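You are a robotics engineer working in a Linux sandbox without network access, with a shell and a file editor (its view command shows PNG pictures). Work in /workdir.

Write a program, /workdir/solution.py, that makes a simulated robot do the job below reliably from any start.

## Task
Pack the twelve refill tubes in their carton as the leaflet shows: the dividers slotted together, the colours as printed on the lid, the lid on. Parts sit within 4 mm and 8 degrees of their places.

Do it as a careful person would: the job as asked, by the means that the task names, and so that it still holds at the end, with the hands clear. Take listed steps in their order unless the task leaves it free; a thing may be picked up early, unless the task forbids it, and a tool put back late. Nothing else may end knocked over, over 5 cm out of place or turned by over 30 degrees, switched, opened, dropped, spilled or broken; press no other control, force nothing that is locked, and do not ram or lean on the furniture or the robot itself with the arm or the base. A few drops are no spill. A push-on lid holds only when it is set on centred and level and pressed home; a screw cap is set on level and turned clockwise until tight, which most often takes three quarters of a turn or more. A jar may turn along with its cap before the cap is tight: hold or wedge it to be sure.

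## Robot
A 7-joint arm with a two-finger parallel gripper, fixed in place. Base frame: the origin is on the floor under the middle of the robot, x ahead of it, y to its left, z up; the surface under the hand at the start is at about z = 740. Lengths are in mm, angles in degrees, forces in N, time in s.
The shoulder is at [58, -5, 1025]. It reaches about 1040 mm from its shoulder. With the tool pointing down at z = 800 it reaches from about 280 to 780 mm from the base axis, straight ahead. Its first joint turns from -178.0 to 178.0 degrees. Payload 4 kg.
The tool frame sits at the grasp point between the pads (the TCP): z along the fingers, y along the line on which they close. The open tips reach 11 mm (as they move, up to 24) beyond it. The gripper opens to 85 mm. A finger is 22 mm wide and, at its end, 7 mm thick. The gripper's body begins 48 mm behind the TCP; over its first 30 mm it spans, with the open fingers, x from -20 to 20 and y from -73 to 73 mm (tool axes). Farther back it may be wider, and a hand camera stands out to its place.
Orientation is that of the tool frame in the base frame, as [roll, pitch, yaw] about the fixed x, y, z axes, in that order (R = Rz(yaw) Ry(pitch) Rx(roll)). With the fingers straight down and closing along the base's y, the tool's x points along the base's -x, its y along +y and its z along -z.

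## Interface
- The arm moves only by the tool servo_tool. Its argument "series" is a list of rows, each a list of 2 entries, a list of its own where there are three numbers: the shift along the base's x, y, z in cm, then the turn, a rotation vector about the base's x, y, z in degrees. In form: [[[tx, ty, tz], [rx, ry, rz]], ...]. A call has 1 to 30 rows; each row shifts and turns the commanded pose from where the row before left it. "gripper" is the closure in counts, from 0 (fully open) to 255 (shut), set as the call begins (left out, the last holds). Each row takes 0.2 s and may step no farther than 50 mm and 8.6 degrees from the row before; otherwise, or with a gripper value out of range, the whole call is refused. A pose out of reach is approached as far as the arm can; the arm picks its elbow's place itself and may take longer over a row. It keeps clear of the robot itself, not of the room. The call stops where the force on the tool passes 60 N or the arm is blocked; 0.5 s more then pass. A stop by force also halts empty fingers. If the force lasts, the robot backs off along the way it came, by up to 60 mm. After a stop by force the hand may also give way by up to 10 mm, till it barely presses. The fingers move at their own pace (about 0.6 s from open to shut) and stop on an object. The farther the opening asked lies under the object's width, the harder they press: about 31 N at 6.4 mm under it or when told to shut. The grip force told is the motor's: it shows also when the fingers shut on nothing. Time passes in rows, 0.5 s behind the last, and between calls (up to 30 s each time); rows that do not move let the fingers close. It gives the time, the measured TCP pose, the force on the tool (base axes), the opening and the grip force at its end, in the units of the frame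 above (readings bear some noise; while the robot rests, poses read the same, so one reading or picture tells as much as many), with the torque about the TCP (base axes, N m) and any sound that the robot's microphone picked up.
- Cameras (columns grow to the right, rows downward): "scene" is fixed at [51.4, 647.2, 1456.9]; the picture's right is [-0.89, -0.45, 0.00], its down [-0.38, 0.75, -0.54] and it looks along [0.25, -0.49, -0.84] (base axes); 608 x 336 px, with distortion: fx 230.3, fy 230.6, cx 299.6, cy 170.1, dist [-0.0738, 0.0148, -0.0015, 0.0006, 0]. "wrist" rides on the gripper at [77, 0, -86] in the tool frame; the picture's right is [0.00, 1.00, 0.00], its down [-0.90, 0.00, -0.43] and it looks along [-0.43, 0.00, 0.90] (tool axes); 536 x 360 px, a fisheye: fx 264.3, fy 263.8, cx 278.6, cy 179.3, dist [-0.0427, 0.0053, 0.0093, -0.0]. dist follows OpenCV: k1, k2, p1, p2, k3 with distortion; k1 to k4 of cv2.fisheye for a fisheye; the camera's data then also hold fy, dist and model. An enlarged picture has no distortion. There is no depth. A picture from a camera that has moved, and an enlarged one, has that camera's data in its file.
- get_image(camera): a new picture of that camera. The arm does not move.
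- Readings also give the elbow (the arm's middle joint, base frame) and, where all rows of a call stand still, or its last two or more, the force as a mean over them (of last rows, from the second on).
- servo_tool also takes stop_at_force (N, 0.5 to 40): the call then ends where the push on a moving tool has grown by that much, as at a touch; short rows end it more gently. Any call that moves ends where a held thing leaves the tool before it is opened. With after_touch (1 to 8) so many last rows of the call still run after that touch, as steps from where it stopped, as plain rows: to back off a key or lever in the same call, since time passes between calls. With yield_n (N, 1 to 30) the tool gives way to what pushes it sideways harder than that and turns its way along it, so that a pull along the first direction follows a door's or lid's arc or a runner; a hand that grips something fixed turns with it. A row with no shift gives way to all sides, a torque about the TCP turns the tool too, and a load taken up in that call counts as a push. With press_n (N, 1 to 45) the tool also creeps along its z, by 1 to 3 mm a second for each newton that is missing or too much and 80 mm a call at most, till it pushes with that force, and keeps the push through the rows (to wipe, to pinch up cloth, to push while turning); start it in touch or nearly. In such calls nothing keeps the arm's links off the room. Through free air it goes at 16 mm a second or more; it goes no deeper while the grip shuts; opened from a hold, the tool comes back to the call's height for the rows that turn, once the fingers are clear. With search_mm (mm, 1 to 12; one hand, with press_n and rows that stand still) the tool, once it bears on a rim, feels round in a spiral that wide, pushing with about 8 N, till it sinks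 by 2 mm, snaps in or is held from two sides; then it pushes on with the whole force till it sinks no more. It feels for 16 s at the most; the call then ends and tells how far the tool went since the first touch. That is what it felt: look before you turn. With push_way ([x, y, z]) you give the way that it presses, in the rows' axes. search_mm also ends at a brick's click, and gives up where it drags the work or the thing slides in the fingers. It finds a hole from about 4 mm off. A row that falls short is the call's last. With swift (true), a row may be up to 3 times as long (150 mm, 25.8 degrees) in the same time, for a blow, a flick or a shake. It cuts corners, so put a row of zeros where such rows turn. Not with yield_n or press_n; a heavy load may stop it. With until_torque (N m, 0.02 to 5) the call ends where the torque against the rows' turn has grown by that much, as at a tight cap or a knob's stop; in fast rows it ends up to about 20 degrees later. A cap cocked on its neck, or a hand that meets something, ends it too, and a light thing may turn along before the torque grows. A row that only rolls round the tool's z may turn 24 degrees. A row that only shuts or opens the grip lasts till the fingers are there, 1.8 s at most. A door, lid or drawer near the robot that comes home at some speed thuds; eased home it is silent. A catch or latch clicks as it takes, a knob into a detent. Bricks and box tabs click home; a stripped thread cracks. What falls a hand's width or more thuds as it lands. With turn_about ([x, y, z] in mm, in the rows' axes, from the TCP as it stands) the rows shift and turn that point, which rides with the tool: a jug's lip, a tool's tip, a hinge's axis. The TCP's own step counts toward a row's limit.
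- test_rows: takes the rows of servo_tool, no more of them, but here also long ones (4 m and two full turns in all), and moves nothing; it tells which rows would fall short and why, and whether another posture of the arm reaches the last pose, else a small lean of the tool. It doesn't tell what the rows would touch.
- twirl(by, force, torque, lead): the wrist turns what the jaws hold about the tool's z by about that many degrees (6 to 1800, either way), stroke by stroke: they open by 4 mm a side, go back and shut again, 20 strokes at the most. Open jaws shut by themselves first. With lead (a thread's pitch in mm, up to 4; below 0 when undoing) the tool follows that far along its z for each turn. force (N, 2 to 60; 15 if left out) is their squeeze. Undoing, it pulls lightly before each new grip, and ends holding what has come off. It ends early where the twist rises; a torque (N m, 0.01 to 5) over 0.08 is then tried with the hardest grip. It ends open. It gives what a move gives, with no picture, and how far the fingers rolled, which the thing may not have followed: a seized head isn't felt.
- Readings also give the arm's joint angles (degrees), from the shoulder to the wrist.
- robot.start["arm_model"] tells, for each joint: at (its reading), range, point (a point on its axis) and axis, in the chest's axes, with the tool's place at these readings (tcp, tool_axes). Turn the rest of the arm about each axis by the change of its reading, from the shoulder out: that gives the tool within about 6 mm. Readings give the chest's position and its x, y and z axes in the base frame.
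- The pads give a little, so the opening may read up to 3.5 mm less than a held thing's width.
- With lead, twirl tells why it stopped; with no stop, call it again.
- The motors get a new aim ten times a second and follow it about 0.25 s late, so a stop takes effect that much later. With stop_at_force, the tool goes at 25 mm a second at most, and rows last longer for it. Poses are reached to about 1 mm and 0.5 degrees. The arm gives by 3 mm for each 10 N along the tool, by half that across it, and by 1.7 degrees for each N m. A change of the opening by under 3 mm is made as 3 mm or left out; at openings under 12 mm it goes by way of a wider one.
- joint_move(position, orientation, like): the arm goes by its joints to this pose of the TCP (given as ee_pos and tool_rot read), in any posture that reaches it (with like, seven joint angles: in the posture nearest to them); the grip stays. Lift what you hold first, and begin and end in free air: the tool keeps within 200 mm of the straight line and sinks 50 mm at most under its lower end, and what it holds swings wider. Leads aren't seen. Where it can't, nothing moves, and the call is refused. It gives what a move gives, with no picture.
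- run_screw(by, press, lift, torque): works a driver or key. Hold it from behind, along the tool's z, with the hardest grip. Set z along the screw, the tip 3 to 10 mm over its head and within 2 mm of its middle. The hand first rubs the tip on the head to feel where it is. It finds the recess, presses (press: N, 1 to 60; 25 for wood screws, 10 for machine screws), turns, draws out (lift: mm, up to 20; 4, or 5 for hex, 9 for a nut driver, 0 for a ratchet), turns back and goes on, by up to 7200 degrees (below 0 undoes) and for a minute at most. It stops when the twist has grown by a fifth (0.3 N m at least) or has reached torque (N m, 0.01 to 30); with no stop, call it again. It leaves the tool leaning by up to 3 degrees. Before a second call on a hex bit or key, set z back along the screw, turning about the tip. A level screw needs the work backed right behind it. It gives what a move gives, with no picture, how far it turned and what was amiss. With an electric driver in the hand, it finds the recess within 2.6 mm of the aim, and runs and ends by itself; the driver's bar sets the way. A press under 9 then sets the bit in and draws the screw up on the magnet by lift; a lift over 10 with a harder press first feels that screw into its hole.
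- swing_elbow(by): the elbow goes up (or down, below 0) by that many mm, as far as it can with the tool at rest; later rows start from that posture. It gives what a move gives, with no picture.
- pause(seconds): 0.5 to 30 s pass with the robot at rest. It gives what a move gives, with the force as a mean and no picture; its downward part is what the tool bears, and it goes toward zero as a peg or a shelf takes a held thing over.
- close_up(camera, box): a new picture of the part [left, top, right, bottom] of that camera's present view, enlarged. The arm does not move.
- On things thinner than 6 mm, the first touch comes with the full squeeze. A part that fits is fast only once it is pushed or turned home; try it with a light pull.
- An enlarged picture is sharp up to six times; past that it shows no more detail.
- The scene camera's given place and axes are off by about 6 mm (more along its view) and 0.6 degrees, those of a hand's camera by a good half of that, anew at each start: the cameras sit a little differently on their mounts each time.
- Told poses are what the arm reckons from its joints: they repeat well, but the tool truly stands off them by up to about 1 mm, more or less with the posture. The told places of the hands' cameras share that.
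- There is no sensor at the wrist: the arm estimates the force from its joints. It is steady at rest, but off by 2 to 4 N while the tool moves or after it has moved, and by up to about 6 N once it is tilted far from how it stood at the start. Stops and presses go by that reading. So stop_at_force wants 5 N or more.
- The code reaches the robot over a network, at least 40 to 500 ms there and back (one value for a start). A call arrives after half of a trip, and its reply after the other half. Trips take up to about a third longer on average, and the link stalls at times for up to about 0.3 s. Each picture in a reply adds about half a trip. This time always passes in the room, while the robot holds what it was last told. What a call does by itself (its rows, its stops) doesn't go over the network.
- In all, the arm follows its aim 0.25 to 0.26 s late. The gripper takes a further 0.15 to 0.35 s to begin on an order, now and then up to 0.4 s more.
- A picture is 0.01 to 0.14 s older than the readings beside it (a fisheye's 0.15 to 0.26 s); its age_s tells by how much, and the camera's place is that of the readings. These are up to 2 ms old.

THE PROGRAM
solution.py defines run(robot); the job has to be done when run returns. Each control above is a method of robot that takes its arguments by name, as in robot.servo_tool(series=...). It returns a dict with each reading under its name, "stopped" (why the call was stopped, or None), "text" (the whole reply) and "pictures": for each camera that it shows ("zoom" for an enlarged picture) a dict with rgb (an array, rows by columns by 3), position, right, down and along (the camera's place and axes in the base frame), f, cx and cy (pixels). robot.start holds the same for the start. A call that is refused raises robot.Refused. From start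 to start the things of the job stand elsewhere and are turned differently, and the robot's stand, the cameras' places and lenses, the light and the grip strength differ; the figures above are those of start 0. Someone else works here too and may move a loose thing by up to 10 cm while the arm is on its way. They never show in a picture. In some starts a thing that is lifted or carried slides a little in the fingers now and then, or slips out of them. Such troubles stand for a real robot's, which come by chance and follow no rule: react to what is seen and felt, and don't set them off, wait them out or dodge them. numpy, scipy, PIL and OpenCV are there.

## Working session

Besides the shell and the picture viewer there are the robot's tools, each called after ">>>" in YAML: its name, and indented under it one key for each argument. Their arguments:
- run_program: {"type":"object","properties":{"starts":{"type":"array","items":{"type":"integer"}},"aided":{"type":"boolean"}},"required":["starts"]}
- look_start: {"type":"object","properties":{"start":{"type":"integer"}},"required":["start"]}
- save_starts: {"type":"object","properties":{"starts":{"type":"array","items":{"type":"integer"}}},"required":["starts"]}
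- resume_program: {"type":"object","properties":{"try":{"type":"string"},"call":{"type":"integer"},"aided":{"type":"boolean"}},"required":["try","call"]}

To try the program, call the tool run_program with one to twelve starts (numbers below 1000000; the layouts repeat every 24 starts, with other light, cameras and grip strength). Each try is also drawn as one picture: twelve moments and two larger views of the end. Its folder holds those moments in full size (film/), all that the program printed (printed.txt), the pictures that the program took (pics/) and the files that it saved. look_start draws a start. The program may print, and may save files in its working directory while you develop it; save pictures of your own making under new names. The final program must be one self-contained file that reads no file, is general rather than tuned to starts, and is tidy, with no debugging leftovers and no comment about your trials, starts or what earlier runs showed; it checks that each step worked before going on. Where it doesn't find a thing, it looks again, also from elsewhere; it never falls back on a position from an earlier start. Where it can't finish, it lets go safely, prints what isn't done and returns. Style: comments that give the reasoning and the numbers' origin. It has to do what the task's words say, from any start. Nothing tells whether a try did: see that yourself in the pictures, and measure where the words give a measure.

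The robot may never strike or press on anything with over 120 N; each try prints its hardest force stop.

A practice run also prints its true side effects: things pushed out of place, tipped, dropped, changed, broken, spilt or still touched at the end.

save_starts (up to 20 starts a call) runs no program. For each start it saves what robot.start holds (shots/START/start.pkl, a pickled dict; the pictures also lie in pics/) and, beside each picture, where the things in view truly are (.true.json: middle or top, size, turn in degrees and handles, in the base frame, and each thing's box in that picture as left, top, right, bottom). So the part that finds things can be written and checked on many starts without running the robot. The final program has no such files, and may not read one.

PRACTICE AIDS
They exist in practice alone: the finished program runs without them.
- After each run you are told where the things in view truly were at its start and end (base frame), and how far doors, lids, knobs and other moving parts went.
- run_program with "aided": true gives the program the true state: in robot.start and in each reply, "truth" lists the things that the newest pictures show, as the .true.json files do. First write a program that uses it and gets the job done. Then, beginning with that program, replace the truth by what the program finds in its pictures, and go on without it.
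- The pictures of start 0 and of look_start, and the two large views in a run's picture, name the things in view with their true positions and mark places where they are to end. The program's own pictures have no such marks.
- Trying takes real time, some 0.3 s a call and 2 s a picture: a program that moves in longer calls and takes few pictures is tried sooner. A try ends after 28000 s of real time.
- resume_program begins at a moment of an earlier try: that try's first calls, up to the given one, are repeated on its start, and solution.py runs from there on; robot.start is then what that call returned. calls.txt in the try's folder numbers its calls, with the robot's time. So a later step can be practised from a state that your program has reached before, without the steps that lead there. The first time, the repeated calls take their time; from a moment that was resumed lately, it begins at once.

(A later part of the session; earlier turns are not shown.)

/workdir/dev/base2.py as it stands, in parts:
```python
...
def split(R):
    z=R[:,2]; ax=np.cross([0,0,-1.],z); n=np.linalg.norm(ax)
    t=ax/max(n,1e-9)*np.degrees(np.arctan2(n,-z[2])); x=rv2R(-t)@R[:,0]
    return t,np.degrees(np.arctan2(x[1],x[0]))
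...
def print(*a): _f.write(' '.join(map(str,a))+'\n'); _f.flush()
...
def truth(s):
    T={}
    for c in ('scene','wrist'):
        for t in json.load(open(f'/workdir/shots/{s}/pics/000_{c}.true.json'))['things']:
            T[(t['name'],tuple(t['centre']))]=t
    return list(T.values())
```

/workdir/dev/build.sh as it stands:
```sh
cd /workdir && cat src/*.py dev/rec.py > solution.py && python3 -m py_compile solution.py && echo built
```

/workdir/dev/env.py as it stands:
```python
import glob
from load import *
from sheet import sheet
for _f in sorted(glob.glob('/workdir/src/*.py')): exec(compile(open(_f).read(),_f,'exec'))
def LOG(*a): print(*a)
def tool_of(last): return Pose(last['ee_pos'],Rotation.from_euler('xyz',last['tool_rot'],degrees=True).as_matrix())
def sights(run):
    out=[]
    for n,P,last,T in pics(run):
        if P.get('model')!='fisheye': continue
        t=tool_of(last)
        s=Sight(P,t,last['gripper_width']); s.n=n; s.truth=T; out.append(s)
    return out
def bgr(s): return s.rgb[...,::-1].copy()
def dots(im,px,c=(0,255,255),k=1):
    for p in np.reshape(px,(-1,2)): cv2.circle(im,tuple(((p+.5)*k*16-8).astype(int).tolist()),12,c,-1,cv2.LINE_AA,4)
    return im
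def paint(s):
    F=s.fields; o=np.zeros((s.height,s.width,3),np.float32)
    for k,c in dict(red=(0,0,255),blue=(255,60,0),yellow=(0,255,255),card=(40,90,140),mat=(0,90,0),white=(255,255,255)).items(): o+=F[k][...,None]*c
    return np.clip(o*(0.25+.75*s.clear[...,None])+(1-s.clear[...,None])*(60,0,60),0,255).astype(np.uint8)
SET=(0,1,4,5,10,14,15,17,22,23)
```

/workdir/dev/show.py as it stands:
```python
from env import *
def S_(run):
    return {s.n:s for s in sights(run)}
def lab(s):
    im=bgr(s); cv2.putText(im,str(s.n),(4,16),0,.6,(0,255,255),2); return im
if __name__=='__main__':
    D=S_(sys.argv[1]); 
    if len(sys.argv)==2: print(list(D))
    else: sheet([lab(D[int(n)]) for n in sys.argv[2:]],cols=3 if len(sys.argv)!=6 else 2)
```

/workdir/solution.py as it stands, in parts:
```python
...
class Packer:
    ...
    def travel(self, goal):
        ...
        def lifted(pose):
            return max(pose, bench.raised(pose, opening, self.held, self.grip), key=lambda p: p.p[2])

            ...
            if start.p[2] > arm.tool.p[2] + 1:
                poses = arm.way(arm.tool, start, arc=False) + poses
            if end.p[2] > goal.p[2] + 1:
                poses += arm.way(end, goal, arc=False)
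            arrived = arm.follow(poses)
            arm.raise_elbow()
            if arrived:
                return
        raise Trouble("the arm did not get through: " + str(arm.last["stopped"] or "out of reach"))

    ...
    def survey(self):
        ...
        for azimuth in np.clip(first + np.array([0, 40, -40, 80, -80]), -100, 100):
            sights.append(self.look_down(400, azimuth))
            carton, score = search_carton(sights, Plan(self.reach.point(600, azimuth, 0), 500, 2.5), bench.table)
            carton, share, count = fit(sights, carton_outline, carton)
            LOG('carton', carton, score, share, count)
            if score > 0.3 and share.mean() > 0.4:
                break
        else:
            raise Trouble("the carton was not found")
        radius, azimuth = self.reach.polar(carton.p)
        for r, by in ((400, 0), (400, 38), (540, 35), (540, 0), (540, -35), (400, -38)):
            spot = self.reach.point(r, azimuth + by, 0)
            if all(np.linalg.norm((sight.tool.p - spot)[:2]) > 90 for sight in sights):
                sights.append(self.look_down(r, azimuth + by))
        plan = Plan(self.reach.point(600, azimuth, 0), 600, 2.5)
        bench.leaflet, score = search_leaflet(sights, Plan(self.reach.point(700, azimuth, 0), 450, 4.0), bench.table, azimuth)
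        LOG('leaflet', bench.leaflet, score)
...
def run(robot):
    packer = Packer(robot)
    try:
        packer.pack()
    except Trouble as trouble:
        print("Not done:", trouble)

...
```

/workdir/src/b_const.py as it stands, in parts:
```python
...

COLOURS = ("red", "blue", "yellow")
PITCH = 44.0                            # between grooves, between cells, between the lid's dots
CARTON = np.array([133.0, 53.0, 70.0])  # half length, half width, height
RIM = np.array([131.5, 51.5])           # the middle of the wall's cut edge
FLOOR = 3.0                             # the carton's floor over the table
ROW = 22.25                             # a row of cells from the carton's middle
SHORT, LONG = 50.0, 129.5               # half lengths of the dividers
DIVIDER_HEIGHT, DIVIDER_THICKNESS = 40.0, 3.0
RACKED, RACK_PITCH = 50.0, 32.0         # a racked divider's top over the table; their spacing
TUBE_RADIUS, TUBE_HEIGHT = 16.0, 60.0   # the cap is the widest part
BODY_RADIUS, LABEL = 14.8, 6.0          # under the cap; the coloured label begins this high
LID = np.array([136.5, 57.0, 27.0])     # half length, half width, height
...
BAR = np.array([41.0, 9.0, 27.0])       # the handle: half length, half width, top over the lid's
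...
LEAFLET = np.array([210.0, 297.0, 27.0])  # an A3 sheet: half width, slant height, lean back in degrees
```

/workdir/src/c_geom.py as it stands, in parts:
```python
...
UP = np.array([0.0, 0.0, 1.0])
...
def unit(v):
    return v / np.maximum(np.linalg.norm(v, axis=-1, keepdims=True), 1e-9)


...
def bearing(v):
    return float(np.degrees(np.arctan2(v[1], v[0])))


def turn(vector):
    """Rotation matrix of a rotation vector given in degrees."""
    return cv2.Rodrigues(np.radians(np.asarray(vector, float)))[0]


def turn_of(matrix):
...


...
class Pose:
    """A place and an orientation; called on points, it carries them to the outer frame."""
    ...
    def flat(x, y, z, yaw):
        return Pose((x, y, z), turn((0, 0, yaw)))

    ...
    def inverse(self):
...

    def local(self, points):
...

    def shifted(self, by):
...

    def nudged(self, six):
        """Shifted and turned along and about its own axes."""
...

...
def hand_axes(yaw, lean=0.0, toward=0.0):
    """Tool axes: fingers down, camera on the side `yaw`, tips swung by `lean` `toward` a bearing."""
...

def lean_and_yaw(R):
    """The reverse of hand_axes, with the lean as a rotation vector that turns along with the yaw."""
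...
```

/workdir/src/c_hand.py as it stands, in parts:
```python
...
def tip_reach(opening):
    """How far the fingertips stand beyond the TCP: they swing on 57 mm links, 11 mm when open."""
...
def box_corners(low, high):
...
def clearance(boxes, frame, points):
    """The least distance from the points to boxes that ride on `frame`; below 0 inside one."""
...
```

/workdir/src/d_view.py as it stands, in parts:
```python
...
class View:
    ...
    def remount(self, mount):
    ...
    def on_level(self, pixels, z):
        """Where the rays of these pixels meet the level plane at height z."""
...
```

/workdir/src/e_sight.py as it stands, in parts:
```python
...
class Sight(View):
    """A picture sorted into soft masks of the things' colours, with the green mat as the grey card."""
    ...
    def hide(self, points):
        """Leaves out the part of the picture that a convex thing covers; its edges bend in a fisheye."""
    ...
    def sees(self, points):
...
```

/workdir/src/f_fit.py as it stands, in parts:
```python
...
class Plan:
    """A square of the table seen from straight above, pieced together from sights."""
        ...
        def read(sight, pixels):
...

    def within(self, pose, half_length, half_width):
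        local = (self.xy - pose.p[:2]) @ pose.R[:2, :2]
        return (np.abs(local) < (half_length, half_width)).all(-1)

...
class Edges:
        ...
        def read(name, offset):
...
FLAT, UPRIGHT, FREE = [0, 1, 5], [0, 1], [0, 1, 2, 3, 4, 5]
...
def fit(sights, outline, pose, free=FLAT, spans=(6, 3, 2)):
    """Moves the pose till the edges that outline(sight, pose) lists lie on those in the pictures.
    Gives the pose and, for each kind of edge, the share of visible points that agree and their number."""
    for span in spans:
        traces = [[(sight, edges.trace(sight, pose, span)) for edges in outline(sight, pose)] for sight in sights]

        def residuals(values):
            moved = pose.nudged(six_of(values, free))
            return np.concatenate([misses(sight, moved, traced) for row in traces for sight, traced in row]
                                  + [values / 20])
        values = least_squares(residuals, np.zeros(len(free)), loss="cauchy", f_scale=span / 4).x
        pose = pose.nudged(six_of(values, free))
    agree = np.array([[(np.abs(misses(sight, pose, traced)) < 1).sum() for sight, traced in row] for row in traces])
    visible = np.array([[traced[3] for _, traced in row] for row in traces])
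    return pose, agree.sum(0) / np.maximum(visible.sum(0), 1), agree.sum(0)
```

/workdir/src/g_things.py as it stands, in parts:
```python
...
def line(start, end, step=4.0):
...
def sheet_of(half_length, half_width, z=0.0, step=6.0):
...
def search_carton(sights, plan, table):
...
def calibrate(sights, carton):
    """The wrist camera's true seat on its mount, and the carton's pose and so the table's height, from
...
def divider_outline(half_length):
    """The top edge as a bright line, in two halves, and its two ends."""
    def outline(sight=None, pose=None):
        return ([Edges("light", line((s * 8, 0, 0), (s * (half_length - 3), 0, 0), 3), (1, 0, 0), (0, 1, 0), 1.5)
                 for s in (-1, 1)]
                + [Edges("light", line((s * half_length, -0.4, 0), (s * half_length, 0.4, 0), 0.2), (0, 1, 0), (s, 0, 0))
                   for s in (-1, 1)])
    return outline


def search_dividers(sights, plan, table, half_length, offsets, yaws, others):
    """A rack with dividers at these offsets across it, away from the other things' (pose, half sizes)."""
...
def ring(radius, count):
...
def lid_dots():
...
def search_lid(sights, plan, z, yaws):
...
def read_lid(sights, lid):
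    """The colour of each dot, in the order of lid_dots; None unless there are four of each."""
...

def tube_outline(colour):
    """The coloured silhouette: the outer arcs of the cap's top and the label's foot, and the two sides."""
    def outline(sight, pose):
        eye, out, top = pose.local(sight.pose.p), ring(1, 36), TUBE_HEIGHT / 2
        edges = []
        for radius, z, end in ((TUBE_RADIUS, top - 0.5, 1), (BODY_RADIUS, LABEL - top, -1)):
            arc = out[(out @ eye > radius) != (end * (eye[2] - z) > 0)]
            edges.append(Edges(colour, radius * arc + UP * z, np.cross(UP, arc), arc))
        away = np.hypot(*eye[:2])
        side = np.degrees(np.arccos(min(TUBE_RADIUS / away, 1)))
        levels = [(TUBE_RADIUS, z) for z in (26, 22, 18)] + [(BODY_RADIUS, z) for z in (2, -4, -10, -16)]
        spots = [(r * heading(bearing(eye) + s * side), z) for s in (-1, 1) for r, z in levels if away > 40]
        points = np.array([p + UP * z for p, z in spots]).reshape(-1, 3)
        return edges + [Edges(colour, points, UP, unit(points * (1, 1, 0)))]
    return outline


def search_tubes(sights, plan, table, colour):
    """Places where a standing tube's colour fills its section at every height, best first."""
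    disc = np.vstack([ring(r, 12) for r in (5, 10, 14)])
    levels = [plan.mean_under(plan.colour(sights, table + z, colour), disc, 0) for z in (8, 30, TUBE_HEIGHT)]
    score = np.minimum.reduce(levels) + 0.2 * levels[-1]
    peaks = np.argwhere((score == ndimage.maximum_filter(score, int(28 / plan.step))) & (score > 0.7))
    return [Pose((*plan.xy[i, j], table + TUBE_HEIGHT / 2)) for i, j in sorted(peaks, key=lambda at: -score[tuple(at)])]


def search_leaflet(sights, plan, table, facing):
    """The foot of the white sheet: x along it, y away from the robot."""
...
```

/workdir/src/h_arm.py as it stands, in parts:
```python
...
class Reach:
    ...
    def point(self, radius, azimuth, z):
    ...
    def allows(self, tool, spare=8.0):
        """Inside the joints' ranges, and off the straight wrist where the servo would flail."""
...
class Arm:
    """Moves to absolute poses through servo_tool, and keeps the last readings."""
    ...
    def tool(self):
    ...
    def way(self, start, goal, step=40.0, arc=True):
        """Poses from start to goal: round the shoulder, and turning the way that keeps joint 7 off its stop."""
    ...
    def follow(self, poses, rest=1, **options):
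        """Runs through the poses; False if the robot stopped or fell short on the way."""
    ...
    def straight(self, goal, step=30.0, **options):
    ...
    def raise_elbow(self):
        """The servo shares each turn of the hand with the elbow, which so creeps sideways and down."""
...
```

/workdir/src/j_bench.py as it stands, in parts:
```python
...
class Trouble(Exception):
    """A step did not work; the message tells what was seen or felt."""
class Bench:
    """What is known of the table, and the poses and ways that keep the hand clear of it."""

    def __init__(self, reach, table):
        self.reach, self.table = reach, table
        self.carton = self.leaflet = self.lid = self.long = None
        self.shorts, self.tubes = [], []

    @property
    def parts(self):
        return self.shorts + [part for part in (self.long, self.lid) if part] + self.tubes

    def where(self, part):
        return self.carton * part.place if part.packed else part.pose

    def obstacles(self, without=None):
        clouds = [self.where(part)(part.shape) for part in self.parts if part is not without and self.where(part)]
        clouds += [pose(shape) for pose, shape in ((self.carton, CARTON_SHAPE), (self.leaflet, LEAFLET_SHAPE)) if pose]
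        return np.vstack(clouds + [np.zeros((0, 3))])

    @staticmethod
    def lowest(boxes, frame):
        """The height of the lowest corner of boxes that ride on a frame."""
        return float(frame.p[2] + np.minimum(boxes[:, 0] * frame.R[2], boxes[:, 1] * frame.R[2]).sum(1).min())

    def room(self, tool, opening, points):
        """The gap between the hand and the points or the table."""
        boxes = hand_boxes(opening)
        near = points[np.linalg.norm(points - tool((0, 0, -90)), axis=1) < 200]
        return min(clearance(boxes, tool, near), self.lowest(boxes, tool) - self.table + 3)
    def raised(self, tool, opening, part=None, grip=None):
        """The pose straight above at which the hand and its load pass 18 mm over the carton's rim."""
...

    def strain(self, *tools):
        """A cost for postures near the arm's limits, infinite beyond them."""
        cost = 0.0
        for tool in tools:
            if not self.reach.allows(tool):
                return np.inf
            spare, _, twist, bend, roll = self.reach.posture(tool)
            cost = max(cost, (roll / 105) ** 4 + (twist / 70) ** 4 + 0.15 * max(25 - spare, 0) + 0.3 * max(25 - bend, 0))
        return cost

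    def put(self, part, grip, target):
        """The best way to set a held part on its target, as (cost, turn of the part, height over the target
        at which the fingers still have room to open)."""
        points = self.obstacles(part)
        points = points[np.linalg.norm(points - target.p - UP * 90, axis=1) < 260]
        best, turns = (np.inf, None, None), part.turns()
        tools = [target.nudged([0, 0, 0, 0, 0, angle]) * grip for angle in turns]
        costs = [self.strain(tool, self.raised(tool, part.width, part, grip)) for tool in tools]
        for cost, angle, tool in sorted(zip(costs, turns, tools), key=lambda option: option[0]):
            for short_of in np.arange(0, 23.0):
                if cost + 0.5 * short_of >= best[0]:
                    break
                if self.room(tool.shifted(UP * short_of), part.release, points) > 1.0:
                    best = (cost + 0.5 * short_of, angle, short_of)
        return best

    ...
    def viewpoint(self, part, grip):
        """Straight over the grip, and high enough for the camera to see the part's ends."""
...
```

```bash
cd /workdir && python3 - <<'E'
p='/workdir/src/f_fit.py'; s=open(p).read()
s=s.replace("""    Gives the pose and, for each kind of edge, the share of visible points that agree and their number.\"\"\"""","""    Gives the pose and, for each kind of edge, how many points agree and how many are visible.\"\"\"""")
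s=s.replace("return pose, agree.sum(0) / np.maximum(visible.sum(0), 1), agree.sum(0)","return pose, agree.sum(0), visible.sum(0)")
s=s.replace('''    def within(self''','''    def covers(self, point, margin=25):
        return bool((self.xy[0, 0] + margin < point[:2]).all() and (point[:2] < self.xy[-1, -1] - margin).all())

    def within(self''')
open(p,'w').write(s)
p='/workdir/src/b_const.py'; s=open(p).read()
s=s.replace("LABEL = 14.8, 6.0","LABEL = 14.8, 7.2")
open(p,'w').write(s)
p='/workdir/src/g_things.py'; s=open(p).read()
s=s.replace("for r in (5, 10, 14)])","for r in (5, 9, 13)])").replace("for z in (8, 30, TUBE_HEIGHT)]","for z in (12, 35, TUBE_HEIGHT)]")
open(p,'w').write(s)
E
cat > src/i_parts.py <<'E'


# ---------------------------------------------------------------- the things, as the job knows them

def rectangle(half_length, half_width, z, step=4.0):
    corners = [(-half_length, -half_width, z), (half_length, -half_width, z),
               (half_length, half_width, z), (-half_length, half_width, z)]
    return np.vstack([line(corners[i - 1], corners[i], step) for i in range(4)])


def spun(pose, angle):
    return pose.nudged([0, 0, 0, 0, 0, angle])


def pinch(at, opening, yaw, lean, across=0.0):
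    """The tool pose, in a part's frame, with the fingertips' middle `at` a point; the hand leans by
    `lean` about the line it closes on, and by `across` about its x."""
    axes = hand_axes(yaw, lean, yaw) @ turn((across, 0, 0))
    return Pose(np.asarray(at, float) - axes[:, 2] * tip_reach(opening), axes)


class Thing:
    """`pose` is where it was last seen, and `known` whether it is still taken to be there. A part has a
    `place` in the carton's frame, `body` as a box and `shape` as points in its own."""
    pose = place = None
    known = packed = False
    free = FLAT
    look_from = 10.0

    def confirm(self, sights, guess, free=None):
        """The pose fitted from a guess in the three nearest sights; None if they do not bear it out."""
        sights = sorted((s for s in sights if s.sees(guess(self.shape[::5])).mean() > 0.2),
                        key=lambda s: np.linalg.norm(s.pose.p - guess.p))[:3]
        if not sights:
            return None
        # The first search spans 5 mm to each side, which is less than the way to any like edge.
        span = np.clip(5 * sights[0].focal[0] / np.linalg.norm(sights[0].pose.p - guess.p), 4, 10)
        pose, agree, visible = fit(sights, self.outline, guess, free or self.free, (span, 4, 2))
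        LOG('  fit', self.name, guess.local(pose.p), turn_of(guess.R.T @ pose.R), agree, visible, self.plausible(agree, visible))
        return pose if self.plausible(agree, visible) else None

    def note(self, pose):
        """Takes a new pose, the same way round as before, or None for 'not there'."""
        self.known = pose is not None
        if pose:
            self.pose = spun(pose, 180) if self.pose and pose.R[:, 0] @ self.pose.R[:, 0] < 0 else pose


class Carton(Thing):
    name = "carton"
    outline = staticmethod(carton_outline)
    shape = np.vstack([rectangle(RIM[0] + d, RIM[1] + d, CARTON[2], 3) for d in (-1, 1.5)]
                      + [rectangle(*RIM, z, 6) for z in (58, 45, 30)]
                      + [line((-130, v, FLOOR + DIVIDER_HEIGHT), (130, v, FLOOR + DIVIDER_HEIGHT)) for v in (-43, 43)])

    @staticmethod
    def plausible(agree, visible):
        shown = visible >= 8
        return agree.sum() >= max(25, 0.6 * visible.sum()) and shown[2:].any() and (agree >= 0.3 * visible)[shown].all()

    def search(self, sights, plan, bench):
        guess, score = search_carton(sights, plan, bench.table)
        LOG('search carton', guess, score)
        self.note(self.confirm(sights, guess) if score > 0.15 else None)


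class Divider(Thing):
    """`slot` is its offset across its rack."""
    width, spread, release = DIVIDER_THICKNESS, 17.0, 12.0

    def __init__(self, half_length, slot=0.0):
        self.half_length, self.slot = half_length, slot
        self.name = "short divider" if half_length == SHORT else "long divider"
        self.look_from = 10.0 if half_length == SHORT else 60.0
        self.outline = divider_outline(half_length)
        self.body = np.array([[(-half_length, -1.5, -DIVIDER_HEIGHT), (half_length, 1.5, 0)]])
        self.shape = np.vstack([rectangle(half_length, 1.5, z) for z in (0, -15, -30)])

    def plausible(self, agree, visible):
        """In the carton the walls hide the ends."""
        return agree[:2].sum() >= max(12, 0.6 * visible[:2].sum()) and (self.packed or agree[2:].sum() >= 3)

    def search(self, sights, plan, bench):
        """Looks for all that are left in the rack at once, which tells them from any other line."""
        racked = [d for d in bench.dividers if d.half_length == self.half_length and not d.packed]
        others = [(bench.carton.pose, CARTON)] + [(part.pose, part.body[0, 1]) for part in bench.dividers + [bench.lid]
                                                 if part.known and not part.packed and part not in racked]
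        slots = np.array([d.slot for d in racked])
        slots -= slots.mean()
        yaws = np.arange(0, 180 if np.allclose(slots, -slots[::-1]) else 360, 200 / self.half_length)
        rack, score = search_dividers(sights, plan, bench.table, self.half_length, slots, yaws, others)
        LOG('search', self.name, rack, score)
        for divider, slot in zip(racked, slots):
            divider.note(divider.confirm(sights, rack.nudged([0, slot, 0, 0, 0, 0])) if score > 0.3 else None)

    def grips(self):
        """17 mm deep, which clears the rack. The long one is held over a cell, between two slots."""
        spots = (0, -20, 20) if self.half_length == SHORT else (-PITCH / 2, PITCH / 2, -1.5 * PITCH, 1.5 * PITCH)
        for x, yaw, lean, across in product(spots, (0, 180), range(-40, 41, 8), range(-9, 10, 3)):
            grip = pinch((x, 0, abs(lean) / 10 - 17), self.width, yaw, lean, across)
            yield 0.2 * abs(lean) + 4 * abs(across) + 0.15 * abs(x), grip

    def turns(self):
        return (0, 180)


class Tube(Thing):
    width, spread, release = 2 * TUBE_RADIUS, 48.0, 37.5
    free = UPRIGHT
    body = np.array([[(-TUBE_RADIUS, -TUBE_RADIUS, -TUBE_HEIGHT / 2), (TUBE_RADIUS, TUBE_RADIUS, TUBE_HEIGHT / 2)]])
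    shape = np.vstack([ring(TUBE_RADIUS, 32) + UP * z for z in (30, 18, 6, -6, -18)] + [ring(8, 8) + UP * 30])

    def __init__(self, colour):
        self.colour, self.name = colour, colour + " tube"

    def outline(self, sight, pose):
        """In the carton only the cap shows."""
        return tube_outline(self.colour, sight, pose)[:1 if self.packed else 3]

    @staticmethod
    def plausible(agree, visible):
        return agree[0] >= max(6, 0.5 * visible[0]) and agree.sum() >= 0.45 * visible.sum()

    def search(self, sights, plan, bench):
        """Brings all loose tubes of this colour up to date, as far as the sights show the plan's square."""
        found = [self.confirm(sights, guess) for guess in search_tubes(sights, plan, bench.table, self.colour)
                 if not bench.is_covered(guess.p)]
        found = [pose for pose in found if pose]
        unseen = []
        for tube in bench.loose(self.colour):
            same = [pose for pose in found if tube.known and np.linalg.norm(pose.p - tube.pose.p) < 20]
            found = [pose for pose in found if pose not in same]
            if same:
                tube.note(same[0])
            elif tube.known and plan.covers(tube.pose.p) and any(s.sees(tube.pose(tube.shape)).all() for s in sights):
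                tube.note(tube.confirm(sights, tube.pose))
            if not same:
                unseen.append(tube)
        # A tube more than expected is one that was lost, or else one that came here from out of sight.
        for pose in found:
            if unseen:
                tube = min(unseen, key=lambda t: t.known * 1000 + (np.linalg.norm(t.pose.p - pose.p) if t.pose else 500))
                if not tube.known or np.linalg.norm(tube.pose.p - pose.p) < 130:
                    tube.note(pose)
                    unseen.remove(tube)

    def grips(self):
        """By the top 11 mm only: in the carton there is no room for fingers between the tubes."""
        for yaw, lean in product(range(0, 360, 10), range(0, 51, 10)):
            yield 0.3 * lean, pinch((0, 0, TUBE_HEIGHT / 2 - 11), self.width, yaw, lean)

    def turns(self):
        return range(0, 360, 10)


class Lid(Thing):
    name = "lid"
    width, spread, release = 2 * BAR[1], 40.0, 34.0
    look_from = 25.0
    outline = staticmethod(lid_outline)
    body = np.array([[(-LID[0], -LID[1], -LID[2]), (LID[0], LID[1], 0)]])
    shape = np.vstack([sheet_of(*LID[:2], 0, 8), sheet_of(*BAR[:2], BAR[2], 4)])
    colours = None

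    @staticmethod
    def plausible(agree, visible):
        return agree.sum() >= max(30, 0.6 * visible.sum()) and (agree >= 0.3 * visible)[visible >= 8].all()

    def search(self, sights, plan, bench):
        guess, score = search_lid(sights, plan, bench.table + LID[2], np.arange(0, 180, 4))
        LOG('search lid', guess, score)
        self.note(self.confirm(sights, guess) if score > 0.4 else None)
        if self.known and not self.colours:
            self.colours = read_lid(sights, self.pose)
            self.known = self.colours is not None

    def grips(self):
        """Across the handle's bar, with the tips 5 mm past its underside."""
        for x, yaw, lean, across in product((0, -20, 20), (0, 180), range(-40, 41, 10), range(-35, 36, 7)):
            grip = pinch((x, 0, BAR[2] - 15), self.width, yaw, lean, across)
            yield 0.2 * abs(lean) + 0.6 * abs(across) + 0.2 * abs(x), grip

    def turns(self):
        """Either way round only if the print reads the same both ways."""
        return (0, 180) if self.colours == self.colours[::-1] else (0,)


class Leaflet(Thing):
    shape = (sheet_of(LEAFLET[0] + 5, LEAFLET[1] / 2, 0, 12) + (0, LEAFLET[1] / 2, 0)) @ turn((90 - LEAFLET[2], 0, 0)).T

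    def search(self, sights, plan, bench):
        pose, score = search_leaflet(sights, plan, bench.table, bench.reach.polar(bench.carton.pose.p)[1])
        LOG('search leaflet', pose, score)
        self.note(pose if score > 0.5 else None)
E
python3 - <<'E'
p='/workdir/src/g_things.py'; s=open(p).read()
a=s.index("def tube_outline"); b=s.index("def search_tubes")
body=s[a:b].split('\n')
new=['def tube_outline(colour, sight, pose):',body[1]]+[l[4:] for l in body[3:] if l.strip() and 'return outline' not in l]
s=s[:a]+'\n'.join(new)+'\n\n\n'+s[b:]
open(p,'w').write(s)
p='/workdir/src/j_bench.py'; s=open(p).read()
a=s.index("    def __init__(self, reach, table):"); b=s.index("    @staticmethod\n    def lowest")
s=s[:a]+'''    def __init__(self, reach, table):
        self.reach, self.table = reach, table
        self.carton, self.leaflet, self.lid = Carton(), Leaflet(), Lid()
        self.dividers = [Divider(SHORT, k * RACK_PITCH) for k in range(-2, 3)] + [Divider(LONG)]
        self.tubes = [Tube(colour) for colour in COLOURS for _ in range(4)]
        self.parts = self.dividers + self.tubes + [self.lid]

    def loose(self, colour):
        return [tube for tube in self.tubes if tube.colour == colour and not tube.packed]

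    def is_covered(self, point):
        """Inside the carton or under the lid, whose printed dots look like tubes."""
        return any(thing.known and (np.abs(thing.pose.local(point)) < half)[:2].all()
                   for thing, half in ((self.carton, CARTON), (self.lid, LID)))

    def obstacles(self, without=None):
        things = [thing for thing in self.parts + [self.carton, self.leaflet] if thing is not without]
        return np.vstack([np.zeros((0, 3))] + [(self.carton.pose * thing.place if thing.packed else thing.pose)(thing.shape)
                                               for thing in things if thing.known or thing.packed])

'''+s[b:]
s=s.replace("target.nudged([0, 0, 0, 0, 0, angle]) * grip","spun(target, angle) * grip")
s+='''
    def way_across(self, arm, start, end, part, grip):
        """Poses between two raised ones; drawn in toward the robot where the leaflet is in the way."""
        points = self.obstacles(part)
        tall = points[points[:, 2] > self.table + CARTON[2] + 5]

        def gap(tool):
            load = clearance(part.body, tool * grip.inverse(), tall) if part else np.inf
            return min(self.room(tool, arm.opening, points), load)

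        def drawn_in(tool, by):
            radius, azimuth = self.reach.polar(tool.p)
            return Pose(self.reach.point(max(radius - by, min(radius, 420)), azimuth, tool.p[2]), tool.R)

        wanted, ways = min(15.0, gap(start), gap(end)) - 1, []
        for by in (0, 50, 100, 170, 250):
            a, b = drawn_in(start, by), drawn_in(end, by)
            poses = [self.lifted(tool, arm.opening, part, grip) for tool in arm.way(a, b)]
            if by:
                poses = arm.way(start, a, arc=False) + poses + arm.way(b, end, arc=False)
            fault = sum(not self.reach.allows(tool, 3) for tool in poses) + max(wanted - min(map(gap, poses)), 0)
            ways.append((fault, poses))
            if not fault:
                break
        if min(w[0] for w in ways): LOG('way fault', [round(float(w[0]), 1) for w in ways])
        return min(ways, key=lambda way: way[0])[1]
'''
s=s.replace('''    def strain(self''','''    def lifted(self, tool, opening, part=None, grip=None):
        """At least as high as that."""
        return max(tool, self.raised(tool, opening, part, grip), key=lambda pose: pose.p[2])

    def strain(self''')
open(p,'w').write(s)
E
cat > src/k_job.py <<'E'


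# ---------------------------------------------------------------- the job

def apart(a, b):
    """How far two poses differ, with a degree counted as 2 mm, as at a long part's end."""
    return float(np.linalg.norm(a.p - b.p) + 2 * np.linalg.norm(turn_of(a.R @ b.R.T)))


class Packer:
    # Overviews as (radius from the shoulder, azimuth from the carton): a near and a far ring, then the fringe.
    OVERVIEWS = ((340, 0), (340, 40), (540, 35), (540, 0), (540, -35), (340, -40))
    FRINGE = ((440, -20), (440, 20), (440, -65), (440, 60), (620, -35), (620, 30), (300, -75), (300, 70))

    def __init__(self, robot):
        self.robot, self.arm = robot, Arm(robot)
        self.reach = self.arm.reach
        self.bench = Bench(self.reach, TABLE)
        self.mount, self.mat = np.zeros(6), None
        self.held = self.grip = None

    # ---- moving

    def check_hold(self):
        """The fingers close up on a part that slips out."""
        part = self.held
        if part and not self.holds(part):
            part.pose, part.known = Pose.flat(*self.arm.tool.p[:2], part.pose.p[2], part.pose.yaw), False
            self.held = self.grip = None
            raise Trouble(f"the {part.name} slipped out of the fingers")

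    def holds(self, part):
        return max(part.width - 5, 1.2) < self.arm.opening < part.width + 5

    def travel(self, goal):
        """Up, across and down to the goal."""
        bench, arm = self.bench, self.arm
        for _ in range(3):
            start, end = (bench.lifted(tool, arm.opening, self.held, self.grip) for tool in (arm.tool, goal))
            poses = bench.way_across(arm, start, end, self.held, self.grip)
            if start.p[2] > arm.tool.p[2] + 1:
                poses = arm.way(arm.tool, start, 20.0, arc=False) + poses
            if end.p[2] > goal.p[2] + 1:
                poses += arm.way(end, goal, arc=False)
            arrived = arm.follow(poses)
            self.check_hold()
            arm.raise_elbow()
            if arrived:
                return
        raise Trouble("the arm did not get through: " + str(arm.last["stopped"] or "out of reach"))

    def lower(self, goal):
        """Lines up over the goal and feels its way down at 20 mm/s; gives how far above the goal it ended.
        8 N is clear of the 4 N by which the force reading strays."""
        arm = self.arm
        arm.straight(Pose((*goal.p[:2], arm.tool.p[2]), goal.R))
        self.check_hold()
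        arm.straight(goal, step=4.0, stop_at_force=8)
        self.check_hold()
        return arm.tool.p[2] - goal.p[2]

    def rise(self):
        arm = self.arm
        arm.straight(self.bench.lifted(arm.tool, arm.opening, self.held, self.grip), step=15.0)
        self.check_hold()

    def let_go(self, part):
        self.arm.grip(part.release)
        self.held = self.grip = None

    # ---- looking

    def look(self):
        picture = self.robot.get_image(camera="wrist")["pictures"]["wrist"]
        sight = Sight(picture, self.arm.tool, self.arm.opening, self.mat).remount(self.mount)
        self.mat = sight.mat
        return sight

    def past_load(self, sight):
        if self.held:
            sight.hide((self.arm.tool * self.grip.inverse())(box_corners(*self.held.body[0]) * 1.05))
        return sight

    def overview(self, radius, azimuth):
        """From 320 mm over the table. The camera looks 25 degrees back along the hand; the lean swings it outward."""
        azimuth = np.clip(azimuth, -110, 110)
        axes = hand_axes(azimuth, np.interp(radius, (340, 540), (8, 35)), azimuth)
        self.travel(Pose(self.reach.point(radius, azimuth, self.bench.table + 320), axes))
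        return self.past_load(self.look())

    def find(self, thing):
        """Looks from over the thing's last place, then from ever farther overviews, till it is seen."""
        bench = self.bench
        azimuth = self.reach.polar(bench.carton.pose.p)[1]
        spots = [(radius, azimuth + by) for radius, by in self.FRINGE + self.OVERVIEWS]
        if thing.pose:
            radius, toward = self.reach.polar(thing.pose.p)
            spots.sort(key=lambda spot: np.linalg.norm(self.reach.point(*spot, 0) - thing.pose.p))
            spots.insert(0, (np.clip(radius - 90, 320, 620), toward))
        sights = []
        for spot in spots:
            sights.append(self.overview(*spot))
            thing.search(sights[-4:], Plan(self.reach.point(spot[0] + 90, spot[1], 0), 320), bench)
            if thing.known:
                return
        raise Trouble(f"the {thing.name} was not found")

    def work_azimuth(self):
        """Which way the red and blue things on the mat lie in the scene camera's picture."""
        scene = Sight(self.robot.start["pictures"]["scene"])
        on_mat = cv2.blur(scene.fields["mat"], (25, 25)) > 0.3
        rows, columns = np.nonzero(on_mat & (np.maximum(scene.fields["red"], scene.fields["blue"]) > 0.7))
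        polar = map(self.reach.polar, scene.on_level(np.column_stack([columns, rows]), TABLE + TUBE_HEIGHT / 2))
        near = [azimuth for radius, azimuth in polar if 300 < radius < 950 and abs(azimuth) < 110]
        return float(np.percentile(near, 75) if len(near) > 20 else self.reach.polar(self.arm.tool.p)[1])

    def survey(self):
        """Finds the carton, calibrates the camera on it, and finds everything round it."""
        bench, carton = self.bench, self.bench.carton
        sights = []
        for azimuth in self.work_azimuth() + np.array([0, 35, -35, 70, -70, 105, -105]):
            sights.append(self.overview(430, azimuth))
            carton.search(sights, Plan(self.reach.point(600, azimuth, 0), 450, 2.5), bench)
            if carton.known:
                break
        else:
            raise Trouble("the carton was not found")
        radius, azimuth = self.reach.polar(carton.pose.p)
        sights += [self.overview(r, azimuth + by) for r, by in self.OVERVIEWS]
        middle = self.reach.point(600, azimuth, 0)
        bench.leaflet.search(sights, Plan(middle, 500, 4.0), bench)
        for yaw, lean, back in ((-80, 0, 30), (0, 20, 50), (80, 0, 30)):
            spot = self.reach.point(min(radius, 640) - back, azimuth, bench.table + 185)
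            self.travel(Pose(spot, hand_axes(azimuth + yaw, lean, azimuth)))
            sights.append(self.look())
        self.mount, carton.pose = calibrate(sights, carton.pose)
        bench.table = carton.pose.p[2]
        sights = [sight.remount(self.mount) for sight in sights]
        LOG('mount', self.mount, carton.pose, fit(sights, carton_outline, carton.pose)[1:])
        plan = Plan(middle, 600, 2.5)
        for thing in [bench.lid, bench.dividers[0], bench.dividers[-1]] + bench.tubes[::4]:
            thing.search(sights, plan, bench)
        if not bench.lid.known:
            self.find(bench.lid)

    # ---- taking and putting

    def choose(self, parts, place):
        """A part that can be brought to the place, and the grip for it."""
        bench = self.bench
        if not any(part.known for part in parts):
            self.find(parts[0])
        # Far parts are held askew, which the carton's middle leaves more room for than its ends.
        at_end = abs(place.p[0]) > 2.2 * PITCH
        for part in sorted((part for part in parts if part.known),
                           key=lambda part: self.reach.polar(part.pose.p)[0] * (1 if at_end else -1)):
            cost, grip = bench.plan(part, bench.carton.pose * place)
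            LOG('TAKE', part.name, part.pose, cost, grip and np.round(lean_and_yaw(grip.R)[0]))
            if grip:
                return part, grip
        raise Trouble(f"there is no way to take the {parts[0].name}")

    def take(self, parts, place):
        bench, arm = self.bench, self.arm
        for _ in range(4):
            part, grip = self.choose(parts, place)
            if abs(arm.opening - part.spread) > 3:
                arm.grip(part.spread)
            self.travel(bench.viewpoint(part, grip))
            sights, expected, around = [self.look()], part.pose, Plan(part.pose.p, 130)
            for colour in COLOURS:
                for tube in bench.loose(colour)[:1]:
                    tube.search(sights, around, bench)
            if not isinstance(part, Tube):
                part.note(part.confirm(sights, expected))
            if (part.known and apart(part.pose, expected) < 10
                    and bench.room(part.pose * grip, part.spread, bench.obstacles(part)) > 0):
                break
        else:
            raise Trouble(f"the {part.name} was not where it had been seen")
        early = self.lower(part.pose * grip)
        seen = part.confirm([self.look()], part.pose) if early < 3 else None
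        if not seen or apart(seen, part.pose) > 5:
            part.known = False
            raise Trouble(f"the {part.name} was not between the fingers")
        arm.grip(0)
        if not self.holds(part):
            part.known = False
            arm.grip(part.spread)
            raise Trouble(f"the fingers closed to {arm.opening:.0f} mm on the {part.name}")
        if isinstance(part, Tube):
            part.pose = spun(part.pose, bearing(np.cross(arm.tool.R[:, 1] @ part.pose.R, -UP)))
        self.held, self.grip = part, part.pose.inverse() * arm.tool
        self.rise()
        return part

    def aim(self, part, place):
        """Brings the held part over its place, and looks at both. Gives the place as the part is turned
        for it, and how far short of it the fingers have to let go."""
        bench, arm, carton = self.bench, self.arm, self.bench.carton
        for _ in range(4):
            if not carton.known:
                self.find(carton)
            cost, angle, short_of = bench.put(part, self.grip, carton.pose * place)
            LOG('PUT', part.name, cost, angle, short_of)
            if angle is None:
                raise Trouble(f"there is no way to put the {part.name} in as it is held")
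            above = bench.raised(carton.pose * spun(place, angle) * self.grip, part.width, part, self.grip)
            self.travel(self.beside(above) if part is bench.lid else above)
            sight, expected = self.look(), carton.pose
            believed = arm.tool * self.grip.inverse()
            if not isinstance(part, Divider):
                seen = part.confirm([sight], believed, FREE if part is bench.lid else [0, 1, 2, 4])
                if seen and (part is bench.lid or apart(seen, believed) > 8):
                    self.grip = seen.inverse() * arm.tool
            carton.note(carton.confirm([self.past_load(sight)], expected))
            if carton.known and apart(carton.pose, expected) < 8:
                return spun(place, angle), short_of
        raise Trouble("the carton was not where it had been seen")

    def beside(self, above):
        """The lid hides the carton under it: from 150 mm aside, and 50 mm on, the camera sees both sides and an end."""
        bench = self.bench
        ahead = unit(above.R[:, 0] * (1, 1, 0))
        spots = [above.shifted(bench.carton.pose.R[:, 1] * v + ahead * u + UP * 20) for v in (-150, 150) for u in (50, 30)]
        return min(spots, key=lambda spot: self.bench.strain(spot) + self.reach.polar(spot.p)[0] / 100)

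    def put(self, part, place):
        bench, arm, carton = self.bench, self.arm, self.bench.carton
        for _ in range(3):
            turned, short_of = self.aim(part, place)
            goal = carton.pose * turned * self.grip
            if part is bench.lid:
                self.travel(bench.raised(goal, part.width, part, self.grip))
            left = self.lower(goal.shifted(UP * (short_of - 1.5))) + short_of - 1.5
            LOG('left', left)
            if left < max(short_of + 2, 15):
                break
            self.rise()
        else:
            raise Trouble(f"the {part.name} met something {left:.0f} mm short of its place")
        if part is bench.lid:
            arm.straight(goal.shifted(-UP * 9), step=2.0, stop_at_force=25)
        self.let_go(part)
        part.packed, part.place = True, turned
        self.rise()
        sight = self.look()
        if part is not bench.lid:
            carton.note(carton.confirm([sight], carton.pose))
        seen = part.confirm([sight], carton.pose * turned, FREE if part is bench.lid else None)
        LOG('placed', seen and carton.pose.local(seen.p) - turned.p)

    def put_back(self):
        """Sets a held part down where it was taken."""
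        part = self.held
        if part:
            goal = part.pose * self.grip
            self.travel(self.bench.raised(goal, part.width, part, self.grip))
            self.lower(goal)
            self.let_go(part)

    def install(self, parts, place):
        """Brings one of these parts to the place, beginning afresh after a mishap."""
        for _ in range(5):
            try:
                self.put_back()
                self.put(self.take([part for part in parts if not part.packed], place), place)
                return
            except Trouble as trouble:
                print("Again:", trouble)
        raise Trouble(f"a {parts[0].name} could not be put in")

    def pack(self):
        """In the leaflet's order: short dividers, long divider, back row, front row, lid."""
        bench = self.bench
        self.survey()
        top = FLOOR + DIVIDER_HEIGHT
        for k in range(-2, 3):
            self.install(bench.dividers[:-1], Pose.flat(k * PITCH, 0, top, 90))
        self.install(bench.dividers[-1:], Pose.flat(0, 0, top, 0))
        cells = [(Pose((dot[0], np.sign(dot[1]) * ROW, FLOOR + TUBE_HEIGHT / 2)), colour)
                 for dot, colour in zip(lid_dots(), bench.lid.colours)]
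        away = bench.carton.pose.R[:, 1] @ (bench.carton.pose.p - self.reach.shoulder)
        for place, colour in sorted(cells, key=lambda cell: -away * cell[0].p[1]):
            self.install(bench.loose(colour), place)
        self.install([bench.lid], Pose.flat(0, 0, CARTON[2] + 2.5, 0))
        self.arm.straight(self.arm.tool.shifted(UP * 60))


def run(robot):
    packer = Packer(robot)
    try:
        packer.pack()
    except Trouble as trouble:
        print("Not done:", trouble)
E
sed -i 's/^COLOURS = /TABLE = 740.0                           # as the task gives it; the survey measures it\nCOLOURS = /' src/b_const.py
sh dev/build.sh; cd dev; python3 -c "
from env import *
class R: pass
for s in range(24):
    r=R(); r.start=pickle.load(open(f'/workdir/shots/{s}/start.pkl','rb')); P=Packer(r)
    from cam0 import truth
    c=[t for t in truth(s) if t['name']=='tube carton'][0]
    print(s,round(P.work_azimuth()-P.reach.polar(c['centre'])[1]),end='; ')
from show import *
D=S_('012_start18'); m=np.array([0.6,-0.12,-0.34,0.39,-0.23,0.06]); [s.remount(m) for s in D.values()]
S=[D[n] for n in D if n<=20]; B=Bench(P.reach,740.5); plan=Plan((400,400),600,2.5)
for t in [B.carton,B.leaflet,B.lid, B.dividers[0], B.dividers[-1]] + B.tubes[::4]: t.search(S,plan,B)
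print([t.known for t in B.parts])
"
```

```text
built
0 -20; 1 4; 2 -21; 3 -25; 4 -20; 5 -21; 6 -27; 7 -2; 8 -4; 9 -6; 10 -20; 11 -5; 12 6; 13 -12; 14 -12; 15 -16; 16 -10; 17 -18; 18 -6; 19 6; 20 -29; 21 -20; 22 -2; 23 -11; search carton <env.Pose object at 0x7f271b54e5d0> 0.8097890615463257
  fit carton [-0.78 -0.7   0.  ] [ 0.    0.   -1.23] [104 129  48  49] [107 129  48  49] True
search leaflet <env.Pose object at 0x7f271bf6e630> 0.9487435817718506
search lid <env.Pose object at 0x7f271b54e270> 0.9885190725326538
  fit lid [2.27 2.11 0.  ] [0.   0.   1.12] [36 36 36 36 36 31 36 36 28 20 20 24] [36 36 36 36 36 31 36 36 36 27 24 24] True
search short divider <env.Pose object at 0x7f271bf439b0> 0.7474955320358276
  fit short divider [-1.23  1.4   0.  ] [0.   0.   0.13] [37 42 10 15] [37 42 10 15] True
  fit short divider [-1.52  1.45  0.  ] [0.   0.   0.11] [40 42 10 10] [40 42 10 15] True
  fit short divider [-1.21  1.25  0.  ] [0.   0.   0.18] [42 42 10 15] [42 42 10 15] True
  fit short divider [-1.09  1.22  0.  ] [0.   0.   0.14] [42 42 10 10] [42 42 15 15] True
  fit short divider [-1.8   1.58  0.  ] [0.   0.   0.27] [28 28 10 10] [28 28 10 10] True
search long divider <env.Pose object at 0x7f271e058710> 0.6296471953392029
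  fit long divider [ 4.17 -0.83  0.  ] [0.   0.   0.66] [120 120  15  15] [120 120  15  15] True
  fit red tube [-0.13 -0.86  0.  ] [0. 0. 0.] [39 51 28] [39 51 32] True
  fit red tube [0.17 0.52 0.  ] [0. 0. 0.] [58 49 40] [58 50 42] True
  fit red tube [-1.15 -1.06  0.  ] [0. 0. 0.] [39 52 37] [39 52 39] True
  fit red tube [-0.13  1.4   0.  ] [0. 0. 0.] [ 3 32 23] [ 3 32 24] False
  fit blue tube [-0.11  1.71  0.  ] [0. 0. 0.] [61 47 42] [61 47 42] True
  fit blue tube [-1.08 -0.56  0.  ] [0. 0. 0.] [38 51 36] [38 51 36] True
  fit blue tube [0.68 0.54 0.  ] [0. 0. 0.] [44 51 37] [45 51 39] True
  fit blue tube [ 0.63 -0.29  0.  ] [0. 0. 0.] [51 44 40] [51 51 42] True
  fit yellow tube [0.97 0.15 0.  ] [0. 0. 0.] [29 43 34] [38 43 34] True
  fit yellow tube [ 0.72 -0.16  0.  ] [0. 0. 0.] [55 42 40] [55 53 42] True
  fit yellow tube [ 0.16 -1.76  0.  ] [0. 0. 0.] [34 52 29] [37 52 32] True
  fit yellow tube [-1.51 -2.83  0.  ] [0. 0. 0.] [42 48 32] [56 48 37] True
[True, True, True, True, True, True, True, True, True, False, True, True, True, True, True, True, True, True, True]
```

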